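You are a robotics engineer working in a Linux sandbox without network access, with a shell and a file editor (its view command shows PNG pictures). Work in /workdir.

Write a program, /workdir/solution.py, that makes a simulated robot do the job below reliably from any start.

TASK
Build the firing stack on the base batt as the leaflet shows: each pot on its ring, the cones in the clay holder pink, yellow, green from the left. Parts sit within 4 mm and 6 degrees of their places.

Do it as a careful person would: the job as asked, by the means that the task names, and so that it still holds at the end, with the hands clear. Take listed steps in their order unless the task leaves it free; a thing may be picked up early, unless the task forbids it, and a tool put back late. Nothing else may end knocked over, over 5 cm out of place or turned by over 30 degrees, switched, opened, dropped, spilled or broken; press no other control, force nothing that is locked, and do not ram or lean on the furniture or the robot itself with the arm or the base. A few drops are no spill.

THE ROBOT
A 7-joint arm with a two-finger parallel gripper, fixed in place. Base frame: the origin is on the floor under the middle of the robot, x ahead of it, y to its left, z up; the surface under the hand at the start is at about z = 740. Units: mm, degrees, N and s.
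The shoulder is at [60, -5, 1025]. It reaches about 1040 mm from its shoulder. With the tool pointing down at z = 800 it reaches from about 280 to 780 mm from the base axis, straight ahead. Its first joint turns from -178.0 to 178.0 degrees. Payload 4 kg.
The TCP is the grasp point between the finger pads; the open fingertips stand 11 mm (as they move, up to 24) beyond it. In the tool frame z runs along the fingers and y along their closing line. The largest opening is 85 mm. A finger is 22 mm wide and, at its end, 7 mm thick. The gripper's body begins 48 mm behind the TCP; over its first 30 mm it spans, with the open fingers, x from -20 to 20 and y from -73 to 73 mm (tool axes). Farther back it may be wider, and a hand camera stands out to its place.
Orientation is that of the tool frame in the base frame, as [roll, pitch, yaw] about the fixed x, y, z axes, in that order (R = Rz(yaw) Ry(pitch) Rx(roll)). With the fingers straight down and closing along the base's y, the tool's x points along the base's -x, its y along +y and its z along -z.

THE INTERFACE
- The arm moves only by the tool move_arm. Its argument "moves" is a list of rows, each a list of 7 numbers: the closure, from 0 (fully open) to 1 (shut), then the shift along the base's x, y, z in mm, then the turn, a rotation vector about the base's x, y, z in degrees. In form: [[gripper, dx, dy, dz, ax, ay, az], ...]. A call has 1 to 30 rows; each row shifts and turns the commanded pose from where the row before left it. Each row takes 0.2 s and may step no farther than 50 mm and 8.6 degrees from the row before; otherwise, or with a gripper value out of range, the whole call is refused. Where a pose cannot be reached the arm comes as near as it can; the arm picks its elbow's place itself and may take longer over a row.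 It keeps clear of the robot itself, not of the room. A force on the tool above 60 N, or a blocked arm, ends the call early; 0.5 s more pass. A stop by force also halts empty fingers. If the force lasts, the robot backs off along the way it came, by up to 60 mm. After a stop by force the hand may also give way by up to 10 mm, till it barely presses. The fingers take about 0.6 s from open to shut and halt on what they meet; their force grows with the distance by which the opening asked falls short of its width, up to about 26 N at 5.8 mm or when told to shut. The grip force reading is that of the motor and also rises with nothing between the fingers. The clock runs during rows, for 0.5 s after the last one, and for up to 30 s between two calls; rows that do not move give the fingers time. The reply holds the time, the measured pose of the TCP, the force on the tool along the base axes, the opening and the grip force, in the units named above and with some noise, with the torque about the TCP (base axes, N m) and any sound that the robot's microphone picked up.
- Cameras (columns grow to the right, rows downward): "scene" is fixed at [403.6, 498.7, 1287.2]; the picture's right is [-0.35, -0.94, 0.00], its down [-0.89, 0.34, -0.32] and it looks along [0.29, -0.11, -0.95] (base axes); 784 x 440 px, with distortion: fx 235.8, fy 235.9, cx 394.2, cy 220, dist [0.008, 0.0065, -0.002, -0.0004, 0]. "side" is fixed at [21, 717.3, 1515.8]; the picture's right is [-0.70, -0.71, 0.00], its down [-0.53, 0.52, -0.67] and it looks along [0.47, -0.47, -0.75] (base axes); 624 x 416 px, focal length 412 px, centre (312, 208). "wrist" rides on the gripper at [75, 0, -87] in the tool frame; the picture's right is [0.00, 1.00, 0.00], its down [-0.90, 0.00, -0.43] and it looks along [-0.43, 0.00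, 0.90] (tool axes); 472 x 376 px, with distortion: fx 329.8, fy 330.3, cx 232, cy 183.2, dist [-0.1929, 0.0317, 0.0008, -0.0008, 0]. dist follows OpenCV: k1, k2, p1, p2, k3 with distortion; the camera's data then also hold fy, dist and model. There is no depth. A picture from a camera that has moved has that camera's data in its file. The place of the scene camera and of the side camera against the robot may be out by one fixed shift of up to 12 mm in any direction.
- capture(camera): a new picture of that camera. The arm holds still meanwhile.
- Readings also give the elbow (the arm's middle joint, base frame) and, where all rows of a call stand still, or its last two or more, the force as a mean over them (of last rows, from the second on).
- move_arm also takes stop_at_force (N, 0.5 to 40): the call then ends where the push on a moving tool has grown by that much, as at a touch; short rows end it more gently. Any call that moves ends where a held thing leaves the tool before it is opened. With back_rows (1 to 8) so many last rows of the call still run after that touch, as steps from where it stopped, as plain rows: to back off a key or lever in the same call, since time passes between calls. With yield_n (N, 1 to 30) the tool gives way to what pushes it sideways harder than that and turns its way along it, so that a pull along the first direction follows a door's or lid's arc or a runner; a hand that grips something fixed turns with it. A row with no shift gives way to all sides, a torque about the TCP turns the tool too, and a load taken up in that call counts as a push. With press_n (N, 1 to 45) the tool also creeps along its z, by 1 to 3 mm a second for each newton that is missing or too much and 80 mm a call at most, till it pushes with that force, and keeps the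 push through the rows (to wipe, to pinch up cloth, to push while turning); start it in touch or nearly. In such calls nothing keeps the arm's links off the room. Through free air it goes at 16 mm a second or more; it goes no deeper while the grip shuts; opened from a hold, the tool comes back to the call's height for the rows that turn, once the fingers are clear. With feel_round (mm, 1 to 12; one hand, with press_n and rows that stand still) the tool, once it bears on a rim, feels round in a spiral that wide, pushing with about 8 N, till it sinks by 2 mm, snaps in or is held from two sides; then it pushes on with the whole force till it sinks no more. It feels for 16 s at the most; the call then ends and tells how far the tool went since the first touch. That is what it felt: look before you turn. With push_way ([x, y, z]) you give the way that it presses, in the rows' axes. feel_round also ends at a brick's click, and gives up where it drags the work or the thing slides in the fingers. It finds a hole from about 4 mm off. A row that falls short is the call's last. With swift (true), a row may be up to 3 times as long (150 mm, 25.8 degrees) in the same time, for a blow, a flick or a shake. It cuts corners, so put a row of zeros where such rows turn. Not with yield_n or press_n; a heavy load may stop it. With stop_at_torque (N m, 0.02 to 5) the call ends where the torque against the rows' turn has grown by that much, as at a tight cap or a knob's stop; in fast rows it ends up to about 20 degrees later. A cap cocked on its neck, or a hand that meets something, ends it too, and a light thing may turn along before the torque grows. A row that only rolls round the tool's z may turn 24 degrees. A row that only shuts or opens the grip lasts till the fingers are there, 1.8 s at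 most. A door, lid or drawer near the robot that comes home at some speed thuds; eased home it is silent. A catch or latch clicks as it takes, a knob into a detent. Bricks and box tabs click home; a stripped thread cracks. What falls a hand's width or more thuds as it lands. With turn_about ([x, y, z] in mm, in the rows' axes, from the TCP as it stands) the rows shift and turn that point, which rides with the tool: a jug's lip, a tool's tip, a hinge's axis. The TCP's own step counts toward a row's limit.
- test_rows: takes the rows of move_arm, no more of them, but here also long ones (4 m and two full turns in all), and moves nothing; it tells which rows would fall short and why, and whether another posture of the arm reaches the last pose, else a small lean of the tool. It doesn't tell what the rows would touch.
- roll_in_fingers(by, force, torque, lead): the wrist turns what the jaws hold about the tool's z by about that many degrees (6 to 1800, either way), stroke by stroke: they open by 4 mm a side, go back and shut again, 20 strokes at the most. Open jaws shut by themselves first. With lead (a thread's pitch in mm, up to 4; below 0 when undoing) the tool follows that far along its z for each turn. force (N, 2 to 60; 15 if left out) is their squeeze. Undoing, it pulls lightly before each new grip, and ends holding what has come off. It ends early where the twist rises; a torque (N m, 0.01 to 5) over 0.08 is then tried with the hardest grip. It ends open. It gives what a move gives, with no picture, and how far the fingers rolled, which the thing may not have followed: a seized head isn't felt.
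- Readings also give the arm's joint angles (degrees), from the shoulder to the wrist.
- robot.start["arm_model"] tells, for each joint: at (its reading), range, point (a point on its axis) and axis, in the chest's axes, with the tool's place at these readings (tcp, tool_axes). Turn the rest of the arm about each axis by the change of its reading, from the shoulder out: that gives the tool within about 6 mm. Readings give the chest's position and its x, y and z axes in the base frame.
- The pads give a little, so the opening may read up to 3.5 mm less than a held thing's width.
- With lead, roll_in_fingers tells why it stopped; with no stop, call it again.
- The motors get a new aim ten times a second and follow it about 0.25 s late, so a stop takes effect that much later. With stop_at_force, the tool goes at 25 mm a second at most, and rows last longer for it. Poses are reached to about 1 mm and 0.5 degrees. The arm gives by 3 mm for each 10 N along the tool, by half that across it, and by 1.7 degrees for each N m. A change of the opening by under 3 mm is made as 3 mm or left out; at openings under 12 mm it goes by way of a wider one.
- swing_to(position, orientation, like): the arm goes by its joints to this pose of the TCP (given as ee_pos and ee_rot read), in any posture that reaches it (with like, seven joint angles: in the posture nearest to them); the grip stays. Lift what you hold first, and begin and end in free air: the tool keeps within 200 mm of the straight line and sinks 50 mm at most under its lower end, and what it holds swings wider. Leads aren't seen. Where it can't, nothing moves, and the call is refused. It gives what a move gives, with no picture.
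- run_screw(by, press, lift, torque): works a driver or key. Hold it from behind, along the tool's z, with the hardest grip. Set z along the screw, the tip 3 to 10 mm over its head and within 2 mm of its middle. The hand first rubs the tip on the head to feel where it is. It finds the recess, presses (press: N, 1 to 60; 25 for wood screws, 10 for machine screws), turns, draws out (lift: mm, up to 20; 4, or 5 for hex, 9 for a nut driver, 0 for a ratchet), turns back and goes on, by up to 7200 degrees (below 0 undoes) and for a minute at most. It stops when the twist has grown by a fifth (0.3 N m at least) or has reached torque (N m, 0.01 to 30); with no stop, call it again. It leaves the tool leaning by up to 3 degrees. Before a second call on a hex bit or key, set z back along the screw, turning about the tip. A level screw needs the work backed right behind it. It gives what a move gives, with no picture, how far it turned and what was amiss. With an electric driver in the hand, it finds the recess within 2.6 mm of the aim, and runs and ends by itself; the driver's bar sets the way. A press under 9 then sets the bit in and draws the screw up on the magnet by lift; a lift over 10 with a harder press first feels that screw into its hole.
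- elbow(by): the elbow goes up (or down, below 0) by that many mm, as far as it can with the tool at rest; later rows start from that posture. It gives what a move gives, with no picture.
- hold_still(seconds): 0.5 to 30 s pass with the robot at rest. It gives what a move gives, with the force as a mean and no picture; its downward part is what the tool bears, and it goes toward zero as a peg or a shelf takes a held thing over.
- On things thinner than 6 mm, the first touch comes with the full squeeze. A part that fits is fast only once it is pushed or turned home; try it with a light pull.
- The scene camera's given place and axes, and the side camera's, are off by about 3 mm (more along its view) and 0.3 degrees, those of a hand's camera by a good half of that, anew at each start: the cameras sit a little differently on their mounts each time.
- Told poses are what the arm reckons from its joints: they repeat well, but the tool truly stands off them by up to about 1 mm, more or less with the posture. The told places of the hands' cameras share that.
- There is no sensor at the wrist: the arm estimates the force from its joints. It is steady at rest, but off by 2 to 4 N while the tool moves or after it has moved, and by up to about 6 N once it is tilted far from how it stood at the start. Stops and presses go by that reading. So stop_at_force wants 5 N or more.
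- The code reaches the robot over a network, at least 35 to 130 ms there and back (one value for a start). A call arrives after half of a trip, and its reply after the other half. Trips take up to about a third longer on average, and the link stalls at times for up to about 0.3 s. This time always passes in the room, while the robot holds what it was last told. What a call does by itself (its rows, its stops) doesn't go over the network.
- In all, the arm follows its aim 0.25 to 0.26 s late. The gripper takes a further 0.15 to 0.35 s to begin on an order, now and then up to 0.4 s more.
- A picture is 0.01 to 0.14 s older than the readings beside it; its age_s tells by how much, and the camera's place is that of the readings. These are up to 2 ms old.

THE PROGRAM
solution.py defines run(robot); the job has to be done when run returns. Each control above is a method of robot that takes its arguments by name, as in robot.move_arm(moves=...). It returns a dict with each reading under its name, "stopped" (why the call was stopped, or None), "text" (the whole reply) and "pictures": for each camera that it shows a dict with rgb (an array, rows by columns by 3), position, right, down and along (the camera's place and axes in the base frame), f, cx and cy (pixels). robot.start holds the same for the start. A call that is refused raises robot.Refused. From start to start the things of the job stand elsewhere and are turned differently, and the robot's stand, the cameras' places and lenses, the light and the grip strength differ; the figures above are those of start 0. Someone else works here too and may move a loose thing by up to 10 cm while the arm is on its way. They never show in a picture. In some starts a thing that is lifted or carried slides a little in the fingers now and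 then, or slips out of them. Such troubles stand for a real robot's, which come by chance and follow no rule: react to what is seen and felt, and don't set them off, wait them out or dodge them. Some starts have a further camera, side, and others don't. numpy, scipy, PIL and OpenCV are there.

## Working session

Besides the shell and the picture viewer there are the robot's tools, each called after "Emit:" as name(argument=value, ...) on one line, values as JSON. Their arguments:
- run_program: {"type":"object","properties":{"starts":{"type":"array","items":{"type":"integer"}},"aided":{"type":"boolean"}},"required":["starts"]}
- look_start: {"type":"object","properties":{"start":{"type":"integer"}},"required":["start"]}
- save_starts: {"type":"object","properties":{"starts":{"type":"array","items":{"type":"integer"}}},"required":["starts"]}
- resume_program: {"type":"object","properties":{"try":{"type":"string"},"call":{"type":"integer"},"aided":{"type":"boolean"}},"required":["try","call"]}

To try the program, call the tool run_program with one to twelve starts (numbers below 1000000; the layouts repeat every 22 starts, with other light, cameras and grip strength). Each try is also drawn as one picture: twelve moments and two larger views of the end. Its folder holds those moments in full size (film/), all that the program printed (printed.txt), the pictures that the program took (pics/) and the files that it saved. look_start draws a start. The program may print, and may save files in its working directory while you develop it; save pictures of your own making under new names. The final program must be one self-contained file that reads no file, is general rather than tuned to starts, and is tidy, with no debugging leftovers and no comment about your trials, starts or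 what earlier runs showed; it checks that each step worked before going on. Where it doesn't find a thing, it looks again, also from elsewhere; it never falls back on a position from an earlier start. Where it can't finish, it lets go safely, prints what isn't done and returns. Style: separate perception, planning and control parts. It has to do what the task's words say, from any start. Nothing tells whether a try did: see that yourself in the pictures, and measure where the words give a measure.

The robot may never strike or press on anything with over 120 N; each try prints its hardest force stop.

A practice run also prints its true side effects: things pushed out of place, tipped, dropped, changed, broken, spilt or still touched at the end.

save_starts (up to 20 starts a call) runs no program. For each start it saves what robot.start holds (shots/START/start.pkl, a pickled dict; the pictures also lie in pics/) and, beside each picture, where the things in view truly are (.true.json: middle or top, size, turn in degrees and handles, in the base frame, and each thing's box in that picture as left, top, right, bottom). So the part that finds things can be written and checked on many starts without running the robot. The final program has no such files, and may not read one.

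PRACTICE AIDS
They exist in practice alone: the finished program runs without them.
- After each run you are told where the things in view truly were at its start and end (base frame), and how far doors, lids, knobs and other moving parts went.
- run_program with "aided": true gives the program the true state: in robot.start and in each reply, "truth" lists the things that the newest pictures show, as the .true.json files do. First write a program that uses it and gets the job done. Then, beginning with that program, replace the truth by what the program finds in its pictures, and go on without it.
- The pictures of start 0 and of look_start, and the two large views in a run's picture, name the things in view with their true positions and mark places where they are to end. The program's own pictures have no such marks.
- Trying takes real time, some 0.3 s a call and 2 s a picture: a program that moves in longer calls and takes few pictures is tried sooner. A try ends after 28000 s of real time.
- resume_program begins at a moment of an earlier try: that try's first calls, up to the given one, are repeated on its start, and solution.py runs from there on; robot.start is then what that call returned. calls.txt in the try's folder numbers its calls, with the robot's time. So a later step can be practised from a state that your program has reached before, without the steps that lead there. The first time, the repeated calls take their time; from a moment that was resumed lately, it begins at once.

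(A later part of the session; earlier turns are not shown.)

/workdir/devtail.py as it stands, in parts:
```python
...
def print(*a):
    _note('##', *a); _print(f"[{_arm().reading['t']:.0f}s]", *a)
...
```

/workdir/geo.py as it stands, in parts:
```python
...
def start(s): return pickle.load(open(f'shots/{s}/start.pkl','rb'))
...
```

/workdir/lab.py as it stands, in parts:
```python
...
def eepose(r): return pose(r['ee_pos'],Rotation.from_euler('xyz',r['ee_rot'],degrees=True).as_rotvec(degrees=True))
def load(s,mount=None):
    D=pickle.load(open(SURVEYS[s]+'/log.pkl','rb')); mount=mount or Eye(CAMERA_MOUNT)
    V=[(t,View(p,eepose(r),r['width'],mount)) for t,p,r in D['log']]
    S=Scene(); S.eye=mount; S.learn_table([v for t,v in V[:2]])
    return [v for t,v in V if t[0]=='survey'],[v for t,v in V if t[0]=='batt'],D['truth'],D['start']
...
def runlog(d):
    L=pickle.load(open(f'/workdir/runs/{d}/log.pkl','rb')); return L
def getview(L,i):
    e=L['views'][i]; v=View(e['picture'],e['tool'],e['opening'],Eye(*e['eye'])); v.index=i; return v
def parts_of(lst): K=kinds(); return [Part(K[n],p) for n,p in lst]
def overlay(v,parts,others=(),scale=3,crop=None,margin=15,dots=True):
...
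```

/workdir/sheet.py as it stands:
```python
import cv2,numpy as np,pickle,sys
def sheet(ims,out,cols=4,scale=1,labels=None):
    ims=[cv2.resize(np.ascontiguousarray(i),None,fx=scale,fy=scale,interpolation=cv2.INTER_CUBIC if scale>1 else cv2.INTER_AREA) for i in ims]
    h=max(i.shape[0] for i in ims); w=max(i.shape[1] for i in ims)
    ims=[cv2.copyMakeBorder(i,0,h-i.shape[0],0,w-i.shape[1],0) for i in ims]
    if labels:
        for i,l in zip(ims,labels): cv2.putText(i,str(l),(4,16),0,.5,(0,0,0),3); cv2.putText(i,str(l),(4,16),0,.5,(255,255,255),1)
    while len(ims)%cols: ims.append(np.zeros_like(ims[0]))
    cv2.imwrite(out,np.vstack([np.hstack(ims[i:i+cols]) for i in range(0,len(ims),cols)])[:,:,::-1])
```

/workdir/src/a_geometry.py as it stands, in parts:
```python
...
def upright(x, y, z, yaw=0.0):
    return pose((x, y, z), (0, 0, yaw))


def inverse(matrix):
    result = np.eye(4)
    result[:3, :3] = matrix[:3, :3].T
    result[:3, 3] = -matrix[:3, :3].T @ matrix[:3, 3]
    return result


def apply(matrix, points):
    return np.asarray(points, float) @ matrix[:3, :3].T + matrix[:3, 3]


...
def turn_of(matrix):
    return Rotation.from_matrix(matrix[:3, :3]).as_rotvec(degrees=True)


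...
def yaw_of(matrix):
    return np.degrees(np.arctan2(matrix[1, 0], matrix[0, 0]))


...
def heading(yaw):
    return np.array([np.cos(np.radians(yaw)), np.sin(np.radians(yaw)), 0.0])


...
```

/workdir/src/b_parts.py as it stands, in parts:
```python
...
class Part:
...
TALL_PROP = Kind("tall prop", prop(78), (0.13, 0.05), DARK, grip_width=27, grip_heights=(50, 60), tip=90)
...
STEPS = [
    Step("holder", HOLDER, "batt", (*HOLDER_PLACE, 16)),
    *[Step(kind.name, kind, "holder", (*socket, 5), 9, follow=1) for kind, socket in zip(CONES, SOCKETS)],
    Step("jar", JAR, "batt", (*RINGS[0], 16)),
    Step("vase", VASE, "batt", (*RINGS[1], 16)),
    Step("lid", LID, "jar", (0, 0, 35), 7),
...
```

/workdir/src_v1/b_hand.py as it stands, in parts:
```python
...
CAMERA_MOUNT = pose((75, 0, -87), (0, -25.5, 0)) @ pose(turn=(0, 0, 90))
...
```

View /workdir/v/a.png

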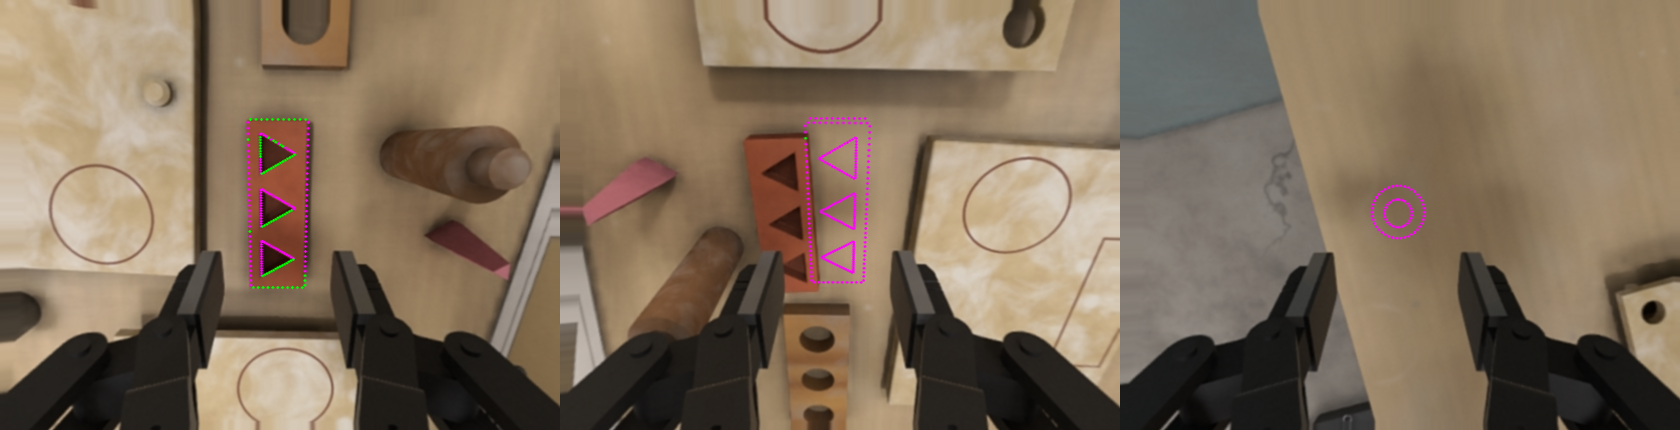

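```bash
cd /workdir && cat > ev2.py <<'E'
from lab import *
TN={'holder':('cone holder',7),'jar':('salt jar',21),'vase':('bud vase',33),'lid':('salt jar lid',13.5),'tall prop':('tall kiln prop',47),'short prop':('short kiln prop',33),'shelf':('slotted shelf',4),'cone':('firing cone',29),'batt':('base batt',12)}
rows={}
for d in sorted(sum([glob.glob(f'runs/{a}*') for a in sys.argv[1:]],[])):
    L=runlog(d[5:]); tr=[v['truth'] for v in L['views'] if v['truth']]
    if not tr or len(L['placed'])<19: continue
    T=tr[-1]; b=[t for t in T if t['name']=='base batt'][0]; B=upright(*b['centre'][:2],740,b['yaw']); Be=L['placed']['batt']
    az=np.degrees(np.arctan2(B[1,3]+5,B[0,3]-60)); Rr=upright(0,0,0,az)[:3,:3]
    for n,p in L['placed'].items():
        key=[k for k in TN if n.endswith(k)]
        if not key: continue
        name,h=TN[key[0]]; c=apply(p,(0,0,h)); C=[np.array(t['centre'],float)-(2.75*heading(t['yaw']+90) if 'cone'==key[0] else 0) for t in T if t['name']==name]
        C=min(C,key=lambda q:np.linalg.norm(q-c))
        if np.linalg.norm(C-c)>8: continue
        nom=np.zeros(3) if n=='batt' else [s for s in STEPS if s.name==n][0].on_batt
        true_err=apply(inverse(B),C)-nom-(0,0,h); my_err=apply(inverse(Be),c)-nom-(0,0,h)
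        rows.setdefault(n,[]).append([*true_err[:2],*my_err[:2],*(B[:3,:3].T@(c-C)),*(Rr.T@(c-C))[:2],*(Rr.T@B[:3,:3]@true_err)[:2]])
print('                   true err(batt)  my err(batt)  est-true(batt xyz)   est-true(rad,tan)  true err(rad,tan) | std true')
np.set_printoptions(precision=1,formatter={'float':lambda x:f'{x:5.1f}'})
for n,r in rows.items():
    r=np.array(r); m=r.mean(0); print(f'{n:17s}{len(r):3d}',m[:2],m[2:4],m[4:7],m[7:9],m[9:],r.std(0)[:2])
E
python3 ev2.py 014 015
```

```text
                   true err(batt)  my err(batt)  est-true(batt xyz)   est-true(rad,tan)  true err(rad,tan) | std true
batt              10 [ -0.0  -0.0] [  0.0   0.0] [  0.0   0.2  -1.2] [  0.1  -0.1] [ -0.0   0.0] [  0.0   0.0]
holder            10 [ -0.1   0.6] [ -0.4   0.0] [ -0.2  -0.3  -0.8] [ -0.0   0.2] [  0.5  -0.0] [  0.5   0.3]
pink cone         10 [  0.1   0.5] [ -0.1  -0.1] [ -0.1  -0.2   0.2] [ -0.0   0.1] [  0.5  -0.2] [  0.7   0.5]
yellow cone       10 [  0.3   0.6] [  0.0   0.3] [ -0.1   0.0   0.1] [  0.2   0.1] [  0.4  -0.4] [  0.7   0.7]
green cone        10 [ -0.1   0.7] [ -0.4   0.2] [ -0.2  -0.0  -0.0] [  0.0   0.2] [  0.7  -0.3] [  0.9   0.6]
jar               10 [  0.3   0.4] [ -0.5   0.6] [ -0.7   0.5  -0.2] [  0.8   0.4] [  0.3  -0.3] [  0.5   0.5]
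vase              10 [ -0.2  -0.2] [  0.3  -0.5] [  0.5   0.1  -0.2] [  0.0  -0.4] [ -0.1   0.3] [  0.4   0.6]
lid               10 [  0.3   0.1] [  0.6   0.0] [  0.3   0.3   0.5] [  0.4  -0.5] [  0.0  -0.2] [  0.6   0.5]
left tall prop    10 [  0.1   0.3] [ -0.7  -0.4] [ -0.7  -0.2   0.5] [  0.2   0.8] [  0.1  -0.2] [  0.6   0.4]
right tall prop   10 [ -0.2   0.1] [  0.2  -0.5] [  0.5  -0.1   0.1] [ -0.1  -0.4] [  0.2   0.1] [  0.5   0.9]
back tall prop    10 [  0.3  -0.2] [ -0.1  -0.5] [ -0.3   0.2  -0.1] [  0.3   0.3] [ -0.3  -0.2] [  0.6   0.4]
lower shelf       10 [ -0.3   0.8] [ -0.6   0.1] [ -0.1  -0.1  -0.0] [  0.1   0.1] [  1.0   0.1] [  0.5   0.9]
left short prop   10 [  0.1   0.6] [ -0.7  -0.4] [ -0.5  -0.2   0.6] [  0.1   0.6] [  0.5  -0.3] [  0.5   0.5]
right short prop  10 [ -0.2   0.8] [ -0.1  -0.5] [  0.4  -0.4   0.5] [ -0.2  -0.2] [  0.8  -0.2] [  0.5   0.9]
back short prop   10 [  0.1   0.3] [ -0.3  -0.1] [ -0.3   0.4   0.4] [  0.5   0.1] [  0.2  -0.1] [  0.6   0.7]
top shelf         10 [ -0.1   1.8] [ -0.3   0.6] [  0.0  -0.2   0.4] [ -0.1   0.0] [  1.6  -0.5] [  0.9   0.9]
```

```bash
cd /workdir && cat > ev3.py <<'E'
from lab import *
rows={}
for d in sorted(sum([glob.glob(f'runs/{a}*') for a in sys.argv[1:]],[])):
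    L=runlog(d[5:]); B=L['placed']['batt']
    if len(L['placed'])<19: continue
    az=np.degrees(np.arctan2(B[1,3]+5,B[0,3]-60)); R=upright(0,0,0,az)[:3,:3].T
    V=L['views']; n=0
    for i,v in enumerate(V):
        if v['by']!='release': continue
        tk=[t for t in L['tracks'] if t['view']==i and t['by']=='sits_right']
        if not tk: continue
        k=tk[0]['kind']; 
        if k=='shelf': k+=str(int(tk[0]['after'][2,3]>870))
        if 'cone' in k and 'holder' not in k: k='cone'
        mv=[m for m in L['moves'] if m['options'].get('stop_at_force')==6 and m['reading']['t']<=V[i-1]['t']][-1]
        prev=[m for m in L['moves'] if m['reading']['t']<=V[i-2]['t']][-1]
        batt=lambda j:[p for nn,p in V[j]['parts'] if nn=='batt'][0]
        s1=[t for t in L['tracks'] if t['view']==i-1 and t['by']=='sight'][0]
        rows.setdefault(k,[]).append([*(R@(prev['tool'][:3,3]-prev['target'][:3,3]))[:2],*(R@(mv['tool'][:3,3]-mv['target'][:3,3]))[:2],*(R@(s1['after']-s1['before'])[:3,3])[:2],*(R@(batt(i)-batt(i-1))[:3,3])[:2],*(R@(tk[0]['after']-tk[0]['before'])[:3,3])[:2],*(R@turn_of(batt(i)))[:2]])
np.set_printoptions(formatter={'float':lambda x:f'{x:5.2f}'})
print('kind  | hover tool-target | touch tool-target | load refit | batt refit | after release | batt tilt')
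for k,r in rows.items():
    r=np.array(r); m=r.mean(0); s=r.std(0); print(f'{k:12s}{len(r):3d}',*[m[j:j+2] for j in range(0,12,2)],'sd',s[2:4],s[10:])
E
python3 ev3.py 014 015
```

```text
kind  | hover tool-target | touch tool-target | load refit | batt refit | after release | batt tilt
cone holder  10 [-0.11 -0.13] [ 0.29  0.02] [ 0.00  0.04] [ 0.00 -0.08] [ 0.12  0.04] [-0.11 -0.02] sd [ 0.23  0.33] [ 0.09  0.12]
cone         33 [-0.00  0.06] [ 0.10  0.07] [-0.02  0.03] [-0.01  0.01] [-0.02  0.19] [ 0.02  0.02] sd [ 0.24  0.29] [ 0.13  0.17]
jar          10 [-0.03  0.01] [ 0.31  0.05] [ 0.00  0.01] [-0.03  0.08] [ 0.49 -0.06] [-0.02  0.12] sd [ 0.24  0.24] [ 0.13  0.17]
vase         10 [-0.02 -0.07] [ 0.11 -0.08] [-0.00  0.03] [-0.10 -0.02] [ 0.46 -0.01] [-0.04  0.17] sd [ 0.28  0.15] [ 0.11  0.21]
lid          10 [-0.09  0.07] [ 0.01 -0.02] [-0.09 -0.02] [ 0.01  0.10] [ 0.19  0.14] [-0.00  0.18] sd [ 0.38  0.25] [ 0.12  0.24]
tall prop    30 [-0.01  0.08] [ 0.12 -0.08] [ 0.06  0.01] [ 0.00 -0.04] [ 0.18  0.09] [-0.01  0.15] sd [ 0.20  0.23] [ 0.20  0.25]
shelf0       10 [ 0.02 -0.05] [ 0.20  0.14] [ 0.05  0.03] [ 0.02 -0.11] [ 0.33  0.06] [-0.03  0.20] sd [ 0.23  0.35] [ 0.20  0.19]
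dish         11 [-0.02 -0.05] [ 0.38  0.02] [-0.01 -0.00] [ 0.11 -0.00] [-0.15  0.31] [-0.04  0.22] sd [ 0.26  0.31] [ 0.37  0.27]
cup          10 [ 0.07  0.21] [ 0.21 -0.19] [ 0.05  0.01] [-0.05  0.08] [ 0.29  0.03] [-0.04  0.28] sd [ 0.27  0.33] [ 0.31  0.19]
bowl         10 [ 0.05 -0.04] [ 0.40  0.20] [ 0.07 -0.00] [ 0.07  0.02] [ 0.14 -0.05] [-0.03  0.28] sd [ 0.25  0.30] [ 0.34  0.26]
short prop   30 [ 0.06 -0.00] [ 0.14  0.06] [-0.01  0.03] [-0.02 -0.01] [ 0.29 -0.03] [-0.05  0.28] sd [ 0.32  0.28] [ 0.44  0.24]
shelf1       10 [ 0.05  0.10] [ 0.08 -0.04] [ 0.02 -0.00] [-0.07  0.10] [ 0.16  0.13] [-0.06  0.29] sd [ 0.35  0.37] [ 0.37  0.23]
```

```bash
cd /workdir && awk '$1>268 && $1<400' runs/015_start14/notes.txt | grep -vE "stack ok|track sits_right|sits_right True" | cut -c1-200 | head -50; python3 - <<'E'
import pickle
L=pickle.load(open('/workdir/runs/015_start14/log.pkl','rb'))
last=None
for i,v in enumerate(L['views']):
    if 265<v['t']<400:
        s=[(t['centre'],t['tilt']) for t in v['truth'] if 'tall' in t['name'] and t['centre'][1]>-360]
        if s!=last: print(i,v['t'],v['by'],s); last=s
E
```

```text
 271.1 v76    track approach tall prop ok s0.54 d (-2.5 0.4 0.0) (0.0 -0.0 3.0)
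 274.9 v77    track take tall prop ok s0.57 d (-0.1 -0.3 0.3) (0.0 -0.1 -0.0)
 276.9 v78    track take tall prop ok s0.62 d (0.3 0.1 0.0) (0.1 -0.4 0.0)
 278.7 v78    move STOP stopped in row 5: the held thing left the tool;  left (-0.2 0.7 -0.9) F (0.2 -0.3 1.9) w 12.8 
 280.9 v78    move STOP stopped in row 6: the held thing left the tool;  left (0.4 -0.2 -0.5) F (-0.5 -1.8 1.9) w 0.0 
 280.9 v78  ## left tall prop: the tall prop slipped out of the fingers
 290.9 v80  inspect open 11 
 300.6 v83  search tall prop [('(488 -434 740)', 0), ('(488 -434 740)', 0), ('(711 -477 740)', 0)] 
 310.1 v85    track verify tall prop ok s0.71 d (0.7 1.5 0.2) (-0.0 -0.0 0.0)
 310.1 v85    track verify tall prop ok s0.77 d (-0.0 -0.1 1.4) (-0.1 0.0 -0.0)
 310.1 v85  find_again True tall prop (488.9 -432.1 740.0) tilt 0 
 314.1 v86    track approach tall prop ok s0.72 d (-1.0 0.6 0.0) (0.0 -0.0 0.1)
 317.9 v87    track take tall prop ok s0.70 d (-0.2 0.6 0.0) (0.0 -0.0 0.1)
 319.7 v88    track take tall prop ok s0.75 d (-0.2 0.2 -0.0) (0.1 0.1 0.0)
 321.4 v88  take tall prop w 26.9 cost 3.1 lean 0 polar (-45 608 842 180) q (-67 62 -53 64 47 75 -26) 
 325.0 v89    track sight tall prop ok s0.74 d (0.8 -0.7 -0.1) (-0.5 -0.5 -0.0)
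 326.8 v90    track sight tall prop ok s0.72 d (0.0 -0.0 -0.0) (-0.0 -0.0 -0.0)
 329.9 v90    move STOP stopped in row 12: the force on the tool changed left (-0.2 -0.2 -5.7) F (-0.3 -1.1 1.5) w 26.9 
 329.9 v91    track sight tall prop ok s0.72 d (0.1 -0.1 -0.0) (-0.1 -0.1 -0.0)
 329.9 v91  seat True 
 335.9 v93    track approach tall prop LOST s0.01 d (0.0 0.0 0.0) (0.0 0.0 0.0)
 345.4 v96  search tall prop [('(713 -476 740)', 0), ('(304 -415 756)', 0), ('(777 -460 753)', 90)] 
 354.2 v98    track verify tall prop ok s0.54 d (-3.3 -0.4 0.1) (-0.0 -0.0 5.0)
 354.2 v98    track verify tall prop ok s0.62 d (1.0 -0.6 0.5) (-0.5 -0.8 -0.0)
 354.2 v98  find_again True tall prop (710.6 -476.7 740.4) tilt 1 
 357.6 v99    track approach tall prop ok s0.80 d (-0.3 0.2 0.0) (0.0 0.0 0.1)
 361.4 v100   track take tall prop ok s0.50 d (-0.7 0.4 0.1) (0.0 0.0 -0.3)
 363.2 v101   track take tall prop ok s0.57 d (-0.5 0.4 0.0) (0.3 0.4 0.0)
 364.8 v101 take tall prop w 26.9 cost 4.0 lean 22 polar (-36 800 845 176) q (-49 71 -51 40 57 61 -25) 
 370.3 v102   track sight tall prop ok s0.71 d (0.1 0.0 0.2) (0.1 -0.2 -0.0)
 372.2 v103   track sight tall prop ok s0.71 d (-0.1 0.0 0.1) (0.0 0.0 -0.0)
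 375.2 v103   move STOP stopped in row 12: the force on the tool changed left (0.0 0.6 -6.8) F (-0.3 -0.2 1.7) w 26.9 
 375.2 v104   track sight tall prop ok s0.74 d (0.0 -0.0 0.1) (0.0 -0.0 -0.0)
 375.2 v104 seat True 
 383.3 v106   track approach tall prop LOST s0.02 d (0.0 0.0 0.0) (0.0 0.0 0.0)
 393.2 v109 search tall prop [('(648 -326 753)', 90), ('(588 -376 753)', 90), ('(673 -303 753)', 90)] 
75 266.8 release [([661.0, -319.0, 787.0], 0)]
79 285.8 look_at [([608.0, -353.0, 754.0], 90)]
```

```bash
cd /workdir && awk '$1>392 && $1<470' runs/015_start14/notes.txt | grep -vE "stack ok|track sits_right" | cut -c1-200 | head -32
```

```text
 393.2 v109 search tall prop [('(648 -326 753)', 90), ('(588 -376 753)', 90), ('(673 -303 753)', 90)] 
 403.0 v111   track verify tall prop ok s0.55 d (-2.8 3.8 0.1) (0.0 -0.0 -0.5)
 403.0 v111   track verify tall prop ok s0.59 d (0.2 -0.0 1.9) (0.3 -0.4 0.0)
 403.0 v111 find_again True tall prop (645.4 -322.0 753.5) tilt 90 
 403.0 v111 stopover tall prop (np.float64(0.4), '(599 -348 740)') 
 406.3 v112   track approach tall prop ok s0.72 d (1.6 0.3 0.5) (0.0 -0.0 -0.5)
 410.2 v113   track take tall prop LOST s0.32 d (0.0 0.0 0.0) (0.0 0.0 0.0)
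 412.1 v114   track take tall prop ok s0.39 d (0.1 1.5 -0.5) (-0.4 0.5 0.8)
 413.8 v114 take tall prop w 26.9 cost 0.4 lean 45 polar (-34 647 796 73) q (-77 77 -59 65 14 53 -96) STOPOVER 
 418.0 v115   track sight tall prop ok s0.38 d (-0.6 0.2 0.1) (0.1 0.4 -0.0)
 418.0 v115   track sight tall prop ok s0.83 d (2.4 1.2 3.6) (0.2 -1.2 0.0)
 422.8 v115   move STOP stopped in row 12: the force on the tool changed left (-0.2 0.6 -11.8) F (0.0 0.4 1.7) w 26.9 
 425.7 v116   track set_aside tall prop ok s0.75 d (0.2 0.1 0.4) (0.2 0.1 -0.0)
 425.7 v116 set_aside (599 -348 740) tilt 0 
 430.8 v117   track approach tall prop ok s0.72 d (-0.5 -0.5 0.2) (0.0 -0.0 -0.5)
 434.6 v118   track take tall prop ok s0.69 d (-0.1 -0.1 0.2) (0.0 -0.1 -1.0)
 436.4 v119   track take tall prop ok s0.69 d (0.3 0.1 0.0) (-0.1 -0.6 -0.1)
 438.1 v119 take tall prop w 26.9 cost 0.0 lean 0 polar (-33 642 843 182) q (-50 64 -48 53 43 78 -18) 
 442.7 v120   track sight tall prop ok s0.76 d (-0.1 0.1 -0.1) (0.0 0.0 0.0)
 444.5 v121   track sight tall prop ok s0.74 d (0.0 -0.1 -0.0) (-0.1 -0.0 -0.0)
 447.6 v121   move STOP stopped in row 12: the force on the tool changed left (-0.2 0.4 -6.6) F (-0.9 -0.5 1.4) w 26.9 
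 447.6 v122   track sight tall prop ok s0.71 d (0.0 -0.2 0.2) (-0.0 0.0 -0.0)
 447.6 v122 seat True 
 450.8 v123 sits_right True back tall prop (0.7 -0.4 1.6)(-0.1 -0.5 -0.0) 
 459.8 v125 sits_right True back tall prop (0.5 -0.5 1.9)(-0.3 -0.3 -0.0) 
 459.8 v125 sits_right True right tall prop (0.3 -0.8 1.4)(-0.2 -0.2 -0.0) 
 459.8 v125 sits_right True left tall prop (0.3 0.2 1.8)(-0.1 -0.2 -0.0) 
 459.8 v125 sits_right True lid (-0.3 -0.1 0.7)(-0.3 -0.1 -0.0) 
 459.8 v125 sits_right True vase (-0.2 -0.2 1.6)(-0.2 0.5 0.0) 
 459.8 v125 sits_right True green cone (0.4 -1.2 1.6)(-0.7 -0.0 -0.9) 
 459.8 v125 sits_right True yellow cone (-1.0 0.6 1.7)(0.8 0.8 0.4) 
 459.8 v125 sits_right True pink cone (-1.1 0.4 1.3)(0.3 0.3 2.3) 
```

```bash
cd /workdir && cat > t13.py <<'E'
from lab import *
L=runlog('015_start14')
ims=[]
for i in range(110,120):
    v=getview(L,i); P=parts_of(L['views'][i+1]['parts']); P0=parts_of(L['views'][i]['parts'])
    tk=[t for t in L['tracks'] if t['view'] in (i,) and t['kind']=='tall prop']
    d=[Part(TALL_PROP,tk[-1]['after'])] if tk else []
    im=overlay(v,d,(),scale=1,crop=(110,40,450,400)); cv2.putText(im,f"{i} {L['views'][i]['by']}",(5,20),0,.6,(255,255,0),2); ims.append(im)
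cv2.imwrite('v/a.png',np.vstack([np.hstack(ims[:5]),np.hstack(ims[5:])])[...,::-1])
E
python3 t13.py
```

```text
(no output)
```

View /workdir/v/a.png

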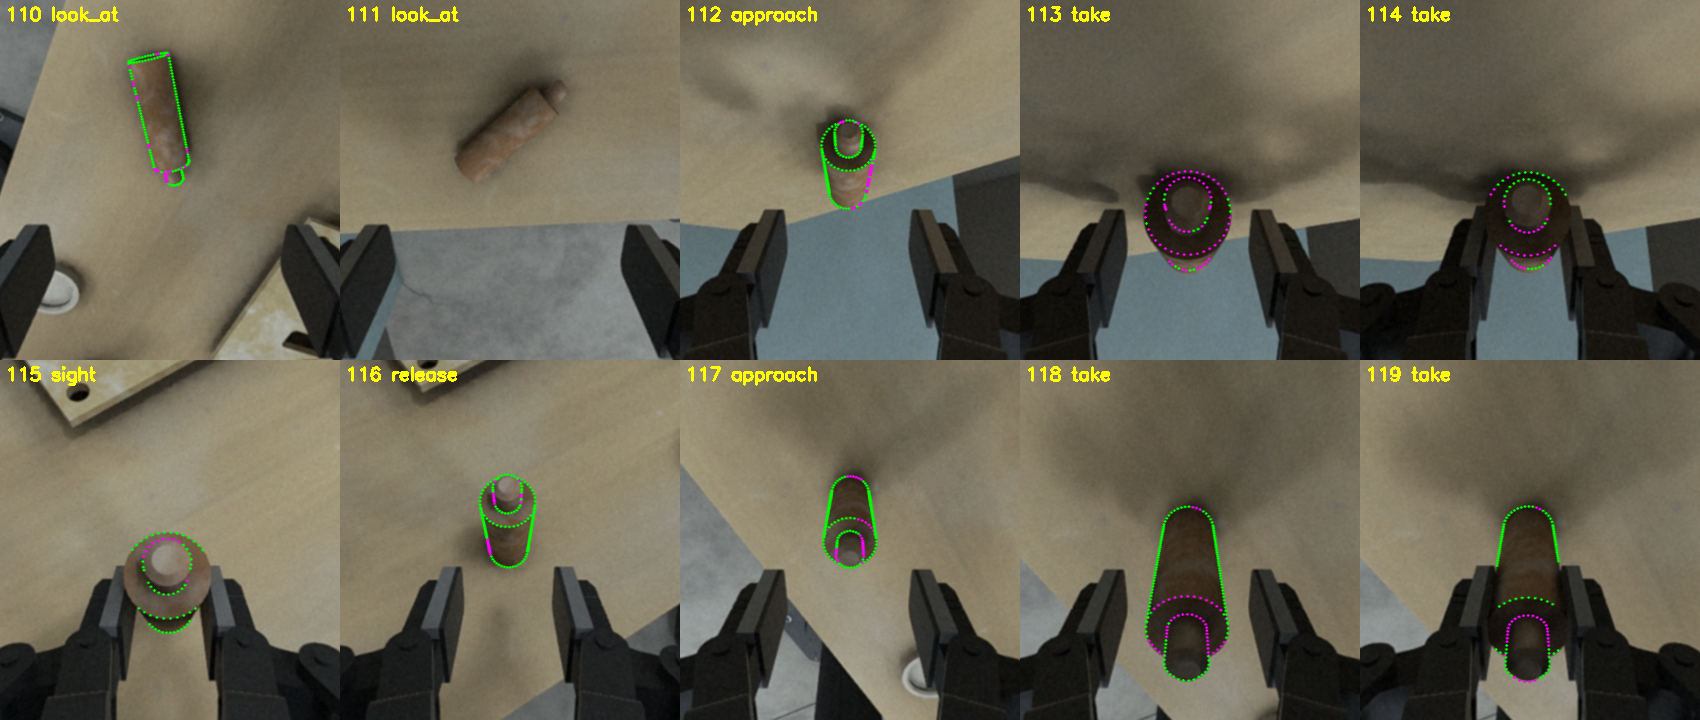

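```bash
cd /workdir && cat > t14.py <<'E'
from lab import *
for d in sorted(glob.glob('runs/01[245]_*')):
    L=runlog(d[5:]); v=L['views'][30]; m=inverse(CAMERA_MOUNT)@v['eye'][0]
    b=[p for n,p in L['views'][[i for i,v in enumerate(L['views']) if any(n=='shelf' for n,p in v['parts'])][0]]['parts'] if n=='batt'][0]
    print(d[5:],f"f {v['picture']['f']} zoom {v['eye'][1]:.4f}",m[:3,3],turn_of(m),'z0 %.1f zend %.1f'%(b[2,3],L['placed']['batt'][2,3]), turn_of(b@upright(0,0,0,-yaw_of(b)))[:2])
E
python3 t14.py
```

```text
012_start10 f 329.8 zoom 0.9958 [-0.33  0.53 -1.22] [0.1  0.07 0.03] z0 739.8 zend 740.0 [-0.02  0.05]
012_start11 f 329.8 zoom 0.9967 [-1.05  0.92  0.33] [-0.02 -0.21  0.01] z0 740.0 zend 740.4 [0.01 0.06]
012_start2 f 329.8 zoom 0.9928 [-0.34  0.91  0.38] [ 0.19 -0.05  0.08] z0 740.0 zend 740.1 [ 0.03 -0.01]
012_start3 f 329.8 zoom 0.9959 [ 0.38  0.84 -1.75] [ 0.17 -0.12 -0.17] z0 739.7 zend 739.8 [ 0.05 -0.01]
012_start4 f 329.8 zoom 0.9969 [-1.69 -0.76  0.07] [ 0.13 -0.04 -0.15] z0 740.1 zend 740.5 [ 0.03 -0.03]
012_start5 f 329.8 zoom 0.9953 [-1.87  1.27  0.45] [ 0.1  -0.19  0.03] z0 740.0 zend 740.1 [ 0.01 -0.02]
012_start6 f 329.8 zoom 0.9935 [ 0.62  0.75 -1.33] [-0.05  0.1   0.22] z0 739.8 zend 739.8 [0.   0.01]
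012_start7 f 329.8 zoom 0.9942 [ 0.72  1.46 -0.48] [ 0.04  0.   -0.01] z0 739.8 zend 739.9 [ 0.02 -0.  ]
014_start0 f 329.8 zoom 0.9939 [ 1.18  0.63 -2.23] [ 0.03  0.02 -0.17] z0 739.7 zend 739.3 [ 0.03 -0.08]
014_start8 f 329.8 zoom 0.9936 [-0.58  2.12 -3.58] [0.23 0.02 0.12] z0 739.3 zend 739.0 [ 0.01 -0.04]
015_start1 f 329.8 zoom 0.9957 [-1.62 -0.05 -3.35] [0.01 0.13 0.09] z0 739.5 zend 739.9 [0.06 0.02]
015_start12 f 329.8 zoom 0.9938 [-0.5   0.8   0.67] [0.08 0.24 0.02] z0 740.0 zend 738.3 [-0.01 -0.03]
015_start13 f 329.8 zoom 0.9935 [ 1.3   0.42 -1.72] [ 0.11 -0.03 -0.15] z0 739.7 zend 739.3 [-0.02  0.02]
015_start14 f 329.8 zoom 0.9937 [ 0.84  1.2  -0.59] [ 0.14  0.1  -0.28] z0 739.9 zend 738.8 [ 0.06 -0.07]
015_start15 f 329.8 zoom 0.9947 [ 1.    0.23 -1.27] [ 0.26  0.13 -0.01] z0 739.8 zend 739.3 [-0.02 -0.01]
015_start16 f 329.8 zoom 0.9939 [-1.41  0.82 -2.6 ] [ 0.07  0.06 -0.04] z0 739.6 zend 738.8 [ 0.02 -0.01]
015_start17 f 329.8 zoom 0.9951 [ 0.23  2.11 -1.95] [0.16 0.01 0.06] z0 739.6 zend 739.0 [-0.03 -0.03]
015_start18 f 329.8 zoom 0.9933 [-0.6  -0.06  0.24] [-0.15 -0.04  0.03] z0 740.0 zend 738.7 [ 0.01 -0.03]
015_start19 f 329.8 zoom 0.9938 [-0.74  0.76  0.02] [-0.04  0.1  -0.2 ] z0 740.0 zend 738.5 [0.11 0.01]
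015_start9 f 329.8 zoom 0.9929 [ 1.17  1.49 -0.17] [ 0.21 -0.11  0.22] z0 739.9 zend 738.4 [0.09 0.1 ]
```

Emit:
save_starts(starts=[22,45,68,113,1004,5007,77777,123456,654321,900002])

```text
shots/22: start.pkl, pics/000_scene.true.json, pics/000_wrist.true.json, pics/000_side.true.json
shots/45: start.pkl, pics/000_scene.true.json, pics/000_wrist.true.json, pics/000_side.true.json
shots/68: start.pkl, pics/000_scene.true.json, pics/000_wrist.true.json, pics/000_side.true.json
shots/113: start.pkl, pics/000_scene.true.json, pics/000_wrist.true.json, pics/000_side.true.json
shots/1004: start.pkl, pics/000_scene.true.json, pics/000_wrist.true.json, pics/000_side.true.json
shots/5007: start.pkl, pics/000_scene.true.json, pics/000_wrist.true.json, pics/000_side.true.json
shots/77777: start.pkl, pics/000_scene.true.json, pics/000_wrist.true.json, pics/000_side.true.json
shots/123456: start.pkl, pics/000_scene.true.json, pics/000_wrist.true.json, pics/000_side.true.json
shots/654321: start.pkl, pics/000_scene.true.json, pics/000_wrist.true.json, pics/000_side.true.json
shots/900002: start.pkl, pics/000_scene.true.json, pics/000_wrist.true.json, pics/000_side.true.json
```

```bash
cd /workdir && cat > t15.py <<'E'
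from lab import *
ims=[]
for d in sorted(glob.glob('shots/*'),key=lambda s:int(s.split('/')[1])):
    n=int(d.split('/')[1]); S=pickle.load(open(d+'/start.pkl','rb')); p=S['pictures']['wrist']; T=eepose(S)
    C=np.eye(4); C[:3,:3]=np.c_[p['right'],p['down'],p['along']]; C[:3,3]=p['position']; m=inverse(T@CAMERA_MOUNT)@C
    if n>=19: print(n,n%22,p['f'],p['cx'],p['cy'],p['dist'][:2],p['rgb'].shape,m[:3,3],turn_of(m),list(S['pictures']),S['chest position'],S['ee_pos'])
E
python3 t15.py
```

```text
19 19 329.8 232.0 183.2 [-0.19  0.03] (376, 472, 3) [-0.55  0.11 -0.36] [ 0.02 -0.02  0.02] ['scene', 'wrist', 'side'] [-0.0, -0.1, 1024.8] [45.0, 373.9, 1067.7]
22 0 329.8 232.0 183.2 [-0.19  0.03] (376, 472, 3) [0.1  0.9  0.43] [0.06 0.   0.09] ['scene', 'wrist', 'side'] [0.1, -0.1, 1024.8] [208.8, 380.2, 1020.5]
45 1 329.8 232.0 183.2 [-0.19  0.03] (376, 472, 3) [ 0.92 -0.17 -0.01] [ 0.02  0.08 -0.04] ['scene', 'wrist', 'side'] [0.0, -0.1, 1024.7] [-78.7, -368.4, 1064.1]
68 2 329.8 232.0 183.2 [-0.19  0.03] (376, 472, 3) [0.88 0.05 0.36] [-0.04  0.06  0.04] ['scene', 'wrist', 'side'] [0.0, -0.1, 1024.8] [474.5, -166.5, 1003.8]
113 3 329.8 232.0 183.2 [-0.19  0.03] (376, 472, 3) [-0.3  -0.69 -0.29] [-0.08 -0.08  0.02] ['scene', 'wrist', 'side'] [0.1, 0.1, 1024.9] [534.9, -96.1, 1015.2]
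1004 14 329.8 232.0 183.2 [-0.19  0.03] (376, 472, 3) [0.37 0.45 0.44] [ 0.04 -0.02 -0.09] ['scene', 'wrist', 'side'] [-0.1, 0.1, 1024.8] [452.0, -217.1, 1036.3]
5007 13 329.8 232.0 183.2 [-0.19  0.03] (376, 472, 3) [ 0.2  -0.9  -0.21] [-0.08  0.09 -0.04] ['scene', 'wrist', 'side'] [0.0, 0.0, 1024.8] [331.3, -290.5, 1019.9]
77777 7 329.8 232.0 183.2 [-0.19  0.03] (376, 472, 3) [0.2  0.45 0.22] [-0.02  0.05 -0.  ] ['scene', 'wrist', 'side'] [0.1, -0.1, 1024.8] [538.1, -76.5, 1004.1]
123456 14 329.8 232.0 183.2 [-0.19  0.03] (376, 472, 3) [-0.48 -0.67  0.01] [-0.08  0.03  0.01] ['scene', 'wrist', 'side'] [-0.2, -0.0, 1024.7] [97.8, -425.3, 1011.1]
654321 19 329.8 232.0 183.2 [-0.19  0.03] (376, 472, 3) [ 0.75 -0.75 -0.17] [ 0.02 -0.13  0.09] ['scene', 'wrist', 'side'] [0.1, -0.1, 1024.7] [72.8, 453.7, 1067.2]
900002 4 329.8 232.0 183.2 [-0.19  0.03] (376, 472, 3) [-0.57 -0.43 -0.39] [-0.07  0.01  0.06] ['scene', 'wrist', 'side'] [-0.0, -0.1, 1025.0] [212.2, 407.5, 1065.7]
```

```bash
cd /workdir && cat > t16.py <<'E'
from lab import *
# wrist views of logged runs that show most of the leaflet (bright, low-warmth area above the table's far side)
out=[]
for d in sorted(glob.glob('runs/01[245]_*')):
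    L=runlog(d[5:]); best=(0,None)
    for i,v in enumerate(L['views']):
        rgb=v['picture']['rgb'].astype(np.float32); g=rgb.mean(-1); w=(rgb[...,0]-rgb[...,2])/(g+5)
        e=np.abs(cv2.Laplacian(cv2.GaussianBlur(g,(0,0),1),-1))>2.5
        m=cv2.blur(((w<0.17)&(g>130)).astype(np.float32),(41,41))>0.45
        s=(m&(cv2.blur(e.astype(np.float32),(41,41))>0.16)).sum()
        if s>best[0]: best=(s,i)
    out.append((best[0],d,best[1],L['views'][best[1]]['picture']['rgb']))
out.sort(key=lambda o:-o[0]); ims=[]
for s,d,i,im in out[:12]:
    im=np.ascontiguousarray(im); cv2.putText(im,f'{d[9:]} {i}',(5,20),0,.6,(255,0,0),2); ims.append(im)
cv2.imwrite('v/a.png',np.vstack([np.hstack(ims[k:k+4]) for k in (0,4,8)])[...,::-1])
E
python3 t16.py; cat main_explore.py | head -40
```

```text
def run(robot):
    a=Arm(robot)
    def raw(rows,tag,**kw):
        a.last=robot.move_arm(moves=rows,**kw); a.pr(tag)
    a.go([480,-250,950],down(90)); a.go([500,-200,860],down(150)); a.pr()
    Z=[0,0,0,0,0,0,0]
    for i in range(3): raw([Z],'zero')
    a.last=robot.hold_still(seconds=1); a.pr('hold')
    for i in range(6): raw([[0,.3,0,0,0,0,0]],'x+.3')
    for i in range(3): raw([[0,0,-.6,0,0,0,0]],'y-.6')
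    for i in range(3): raw([[0,0,0,0,.3,0,0]],'rx+.3')
    for i in range(3):
        raw([[0,0,0,40,0,0,0]],'z+40'); raw([[0,0,0,-40,0,0,0]],'z-40')
    for i in range(3):
        raw([[0,40,0,0,0,0,0]],'x+40'); raw([[0,-40,0,0,0,0,0]],'x-40')
    for i in range(3): raw([Z],'zero')
    for i in range(8): raw([[0,0,0,-3,0,0,0]],'z-3')
    for i in range(3): raw([[0,0,0,-2,0,0,0]]*4,'z-8 guarded',stop_at_force=6)
    a.go([480,-200,930],g=0)
    sc=robot.start['pictures']['scene']
    def show(tag,xy,z,yaw,pre,off):
        a.go([*xy,930],down(yaw),g=1-pre/85); a.go([*xy,z],step=30); a.go(g=1)
        a.go([*xy,930]);
        a.go([380,380,1000],down(220))
        c=sc['position']+sc['along']*125
        for el in (-30,17,55):
            az=np.radians(40); e=np.radians(el); zz=np.array([np.cos(az)*np.cos(e),np.sin(az)*np.cos(e),np.sin(e)]); y=np.array([np.sin(az),-np.cos(az),0]); R=np.c_[np.cross(y,zz),y,zz]
            a.go(c-zz*off,R); a.pr('  show')
            if el>0: a.snap(tag+f'_{el}','scene')
        a.go([430,430,1050],down(220)@Rot.from_euler('y',70,degrees=True).as_matrix()); a.pr('back')
        a.go([380,380,1000],down(220))
        a.go([*xy,930],down(yaw)); a.go([*xy,z+1]); a.go(g=1-pre/85); a.go([*xy,930]); a.save()
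    show('bowl',[409,-193],772,180,75,15)
    show('tall',[399,419],812,200,50,40)
    show('lid',[326,456],776,230,40,25)
    show('dish',[315,582],762,240,75,15)
    show('cone',[705,244],800,117+90,40,30)
    show('vase',[406,-101],790,180,75,25)
    show('cup',[599,-206],785,180,65,25)
```

View /workdir/v/a.png

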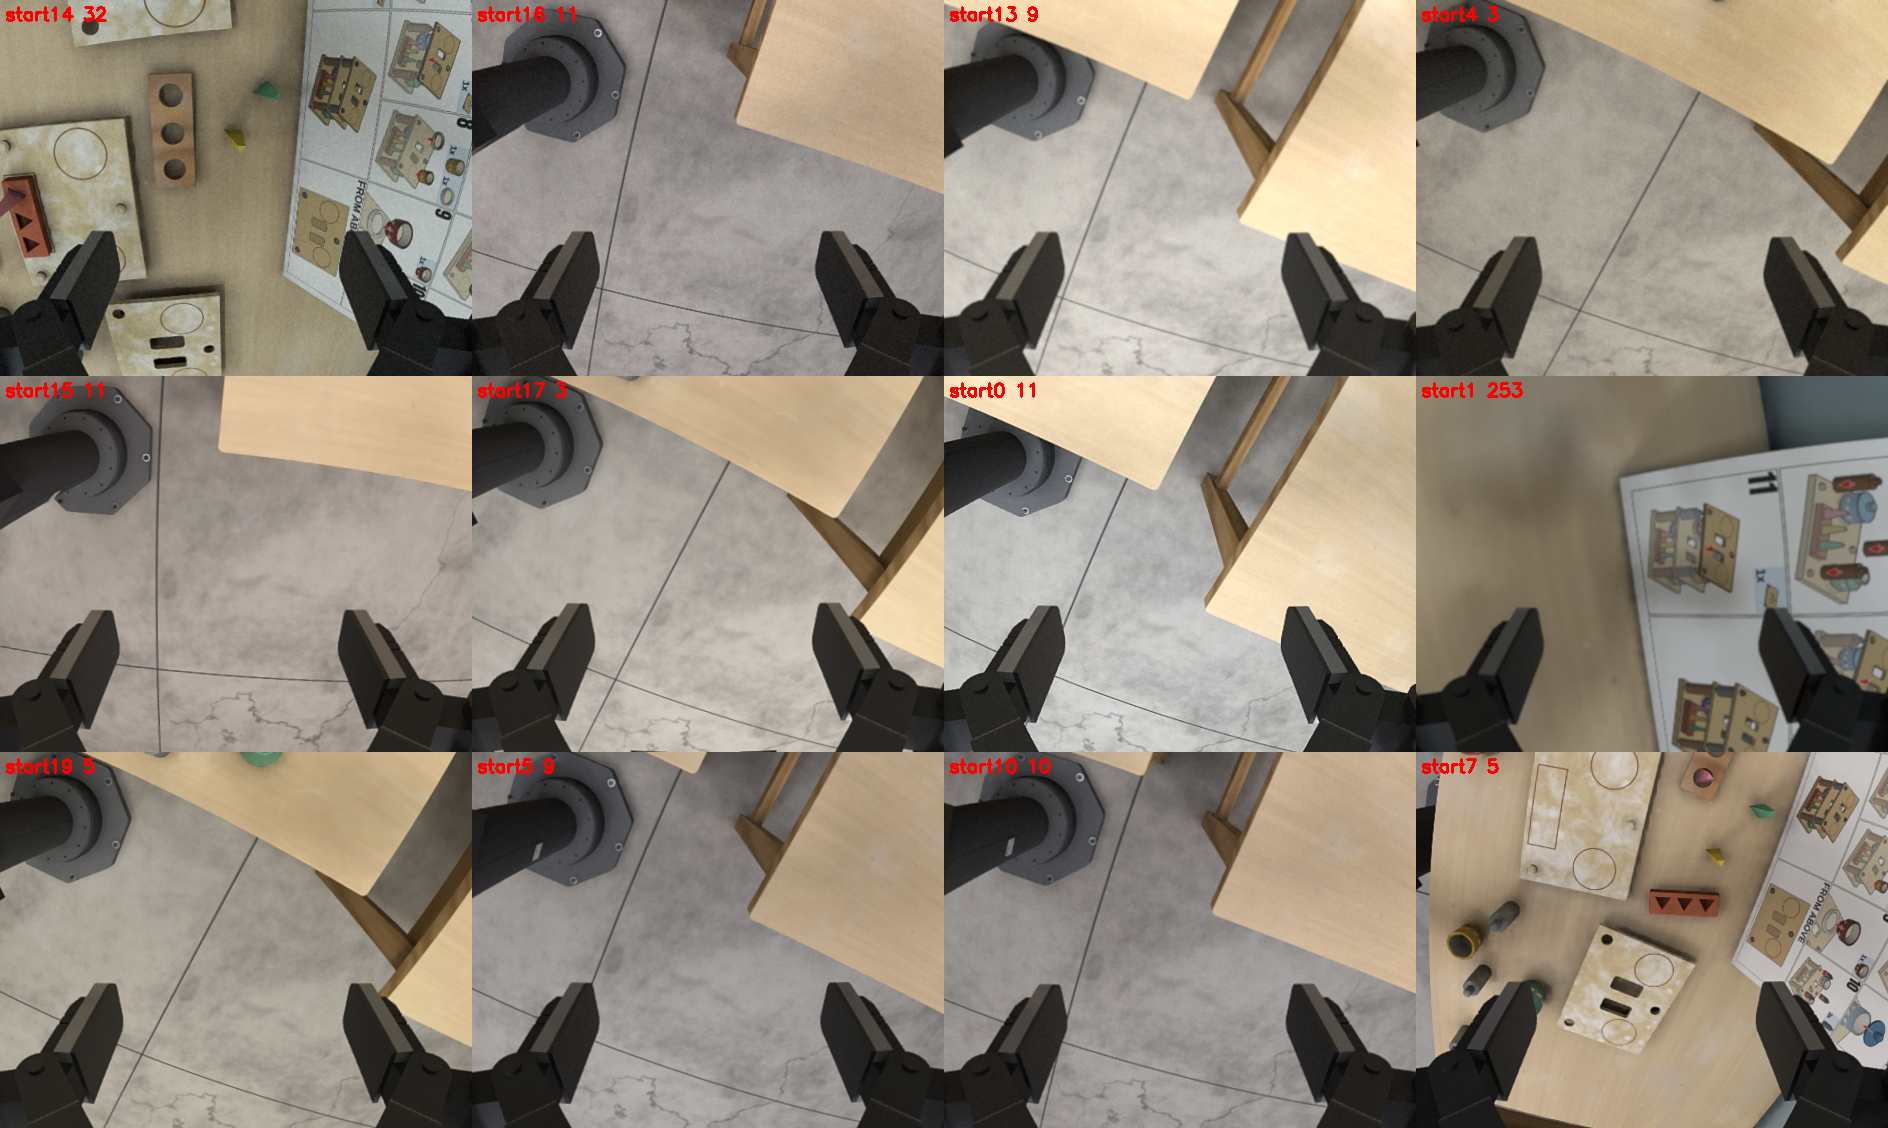

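```bash
cd /workdir && cat > t16.py <<'E'
from lab import *
sift=cv2.SIFT_create()
def big(n): 
    S=pickle.load(open(f'shots/{n}/start.pkl','rb'))['pictures']
    return cv2.resize(S['side']['rgb'],None,fx=3,fy=3,interpolation=cv2.INTER_CUBIC) if 'side' in S else None
ref=big(0); quad=np.float32([[262,-8],[425,-12],[408,120],[287,147]])*np.float32([624/640,624/640])*3
quad=np.float32([[255,-2],[416,-2],[398,119],[281,144]])*3
mask=np.zeros(ref.shape[:2],np.uint8); cv2.fillConvexPoly(mask,quad.astype(np.int32),255)
k0,d0=sift.detectAndCompute(cv2.cvtColor(ref,cv2.COLOR_RGB2GRAY),mask)
H0=cv2.getPerspectiveTransform(quad,np.float32([[0,70],[450,70],[450,400],[0,400]])); out=[]
for n in sorted(int(d.split('/')[1]) for d in glob.glob('shots/*')):
    im=big(n)
    if im is None: continue
    k,d=sift.detectAndCompute(cv2.cvtColor(im,cv2.COLOR_RGB2GRAY),None)
    M=[a for a,b in cv2.BFMatcher().knnMatch(d0,d,k=2) if a.distance<.8*b.distance]
    if len(M)<12: continue
    H,inl=cv2.findHomography(np.float32([k[m.trainIdx].pt for m in M]),np.float32([k0[m.queryIdx].pt for m in M]),cv2.RANSAC,4)
    if inl.sum()<15: continue
    w=cv2.warpPerspective(im,H0@H,(450,400)); cv2.putText(w,str(n),(5,390),0,.7,(255,0,0),2); out.append((int((w[:150].sum(-1)>0).mean()*10)*1000+inl.sum(),n,w))
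out.sort(key=lambda o:-o[0]); print([(n,s) for s,n,w in out]); ims=[w for s,n,w in out[:12]]
ims+= [np.zeros_like(ims[0])]*(12-len(ims))
cv2.imwrite('v/a.png',np.vstack([np.hstack(ims[k:k+4]) for k in (0,4,8)])[...,::-1])
E
python3 t16.py
```

```text
[(9, np.uint64(10020)), (68, np.uint64(10017)), (16, np.uint64(7031)), (11, np.uint64(6025)), (8, np.uint64(6018)), (900002, np.uint64(6018)), (0, np.uint64(5156)), (45, np.uint64(5029)), (1, np.uint64(4016)), (12, np.uint64(3016)), (5, np.uint64(2025)), (123456, np.uint64(2020)), (17, np.uint64(1023)), (2, np.uint64(1015)), (5007, np.uint64(16))]/workdir/t16.py:20: RuntimeWarning: overflow encountered in scalar negative
  out.sort(key=lambda o:-o[0]); print([(n,s) for s,n,w in out]); ims=[w for s,n,w in out[:12]]
```

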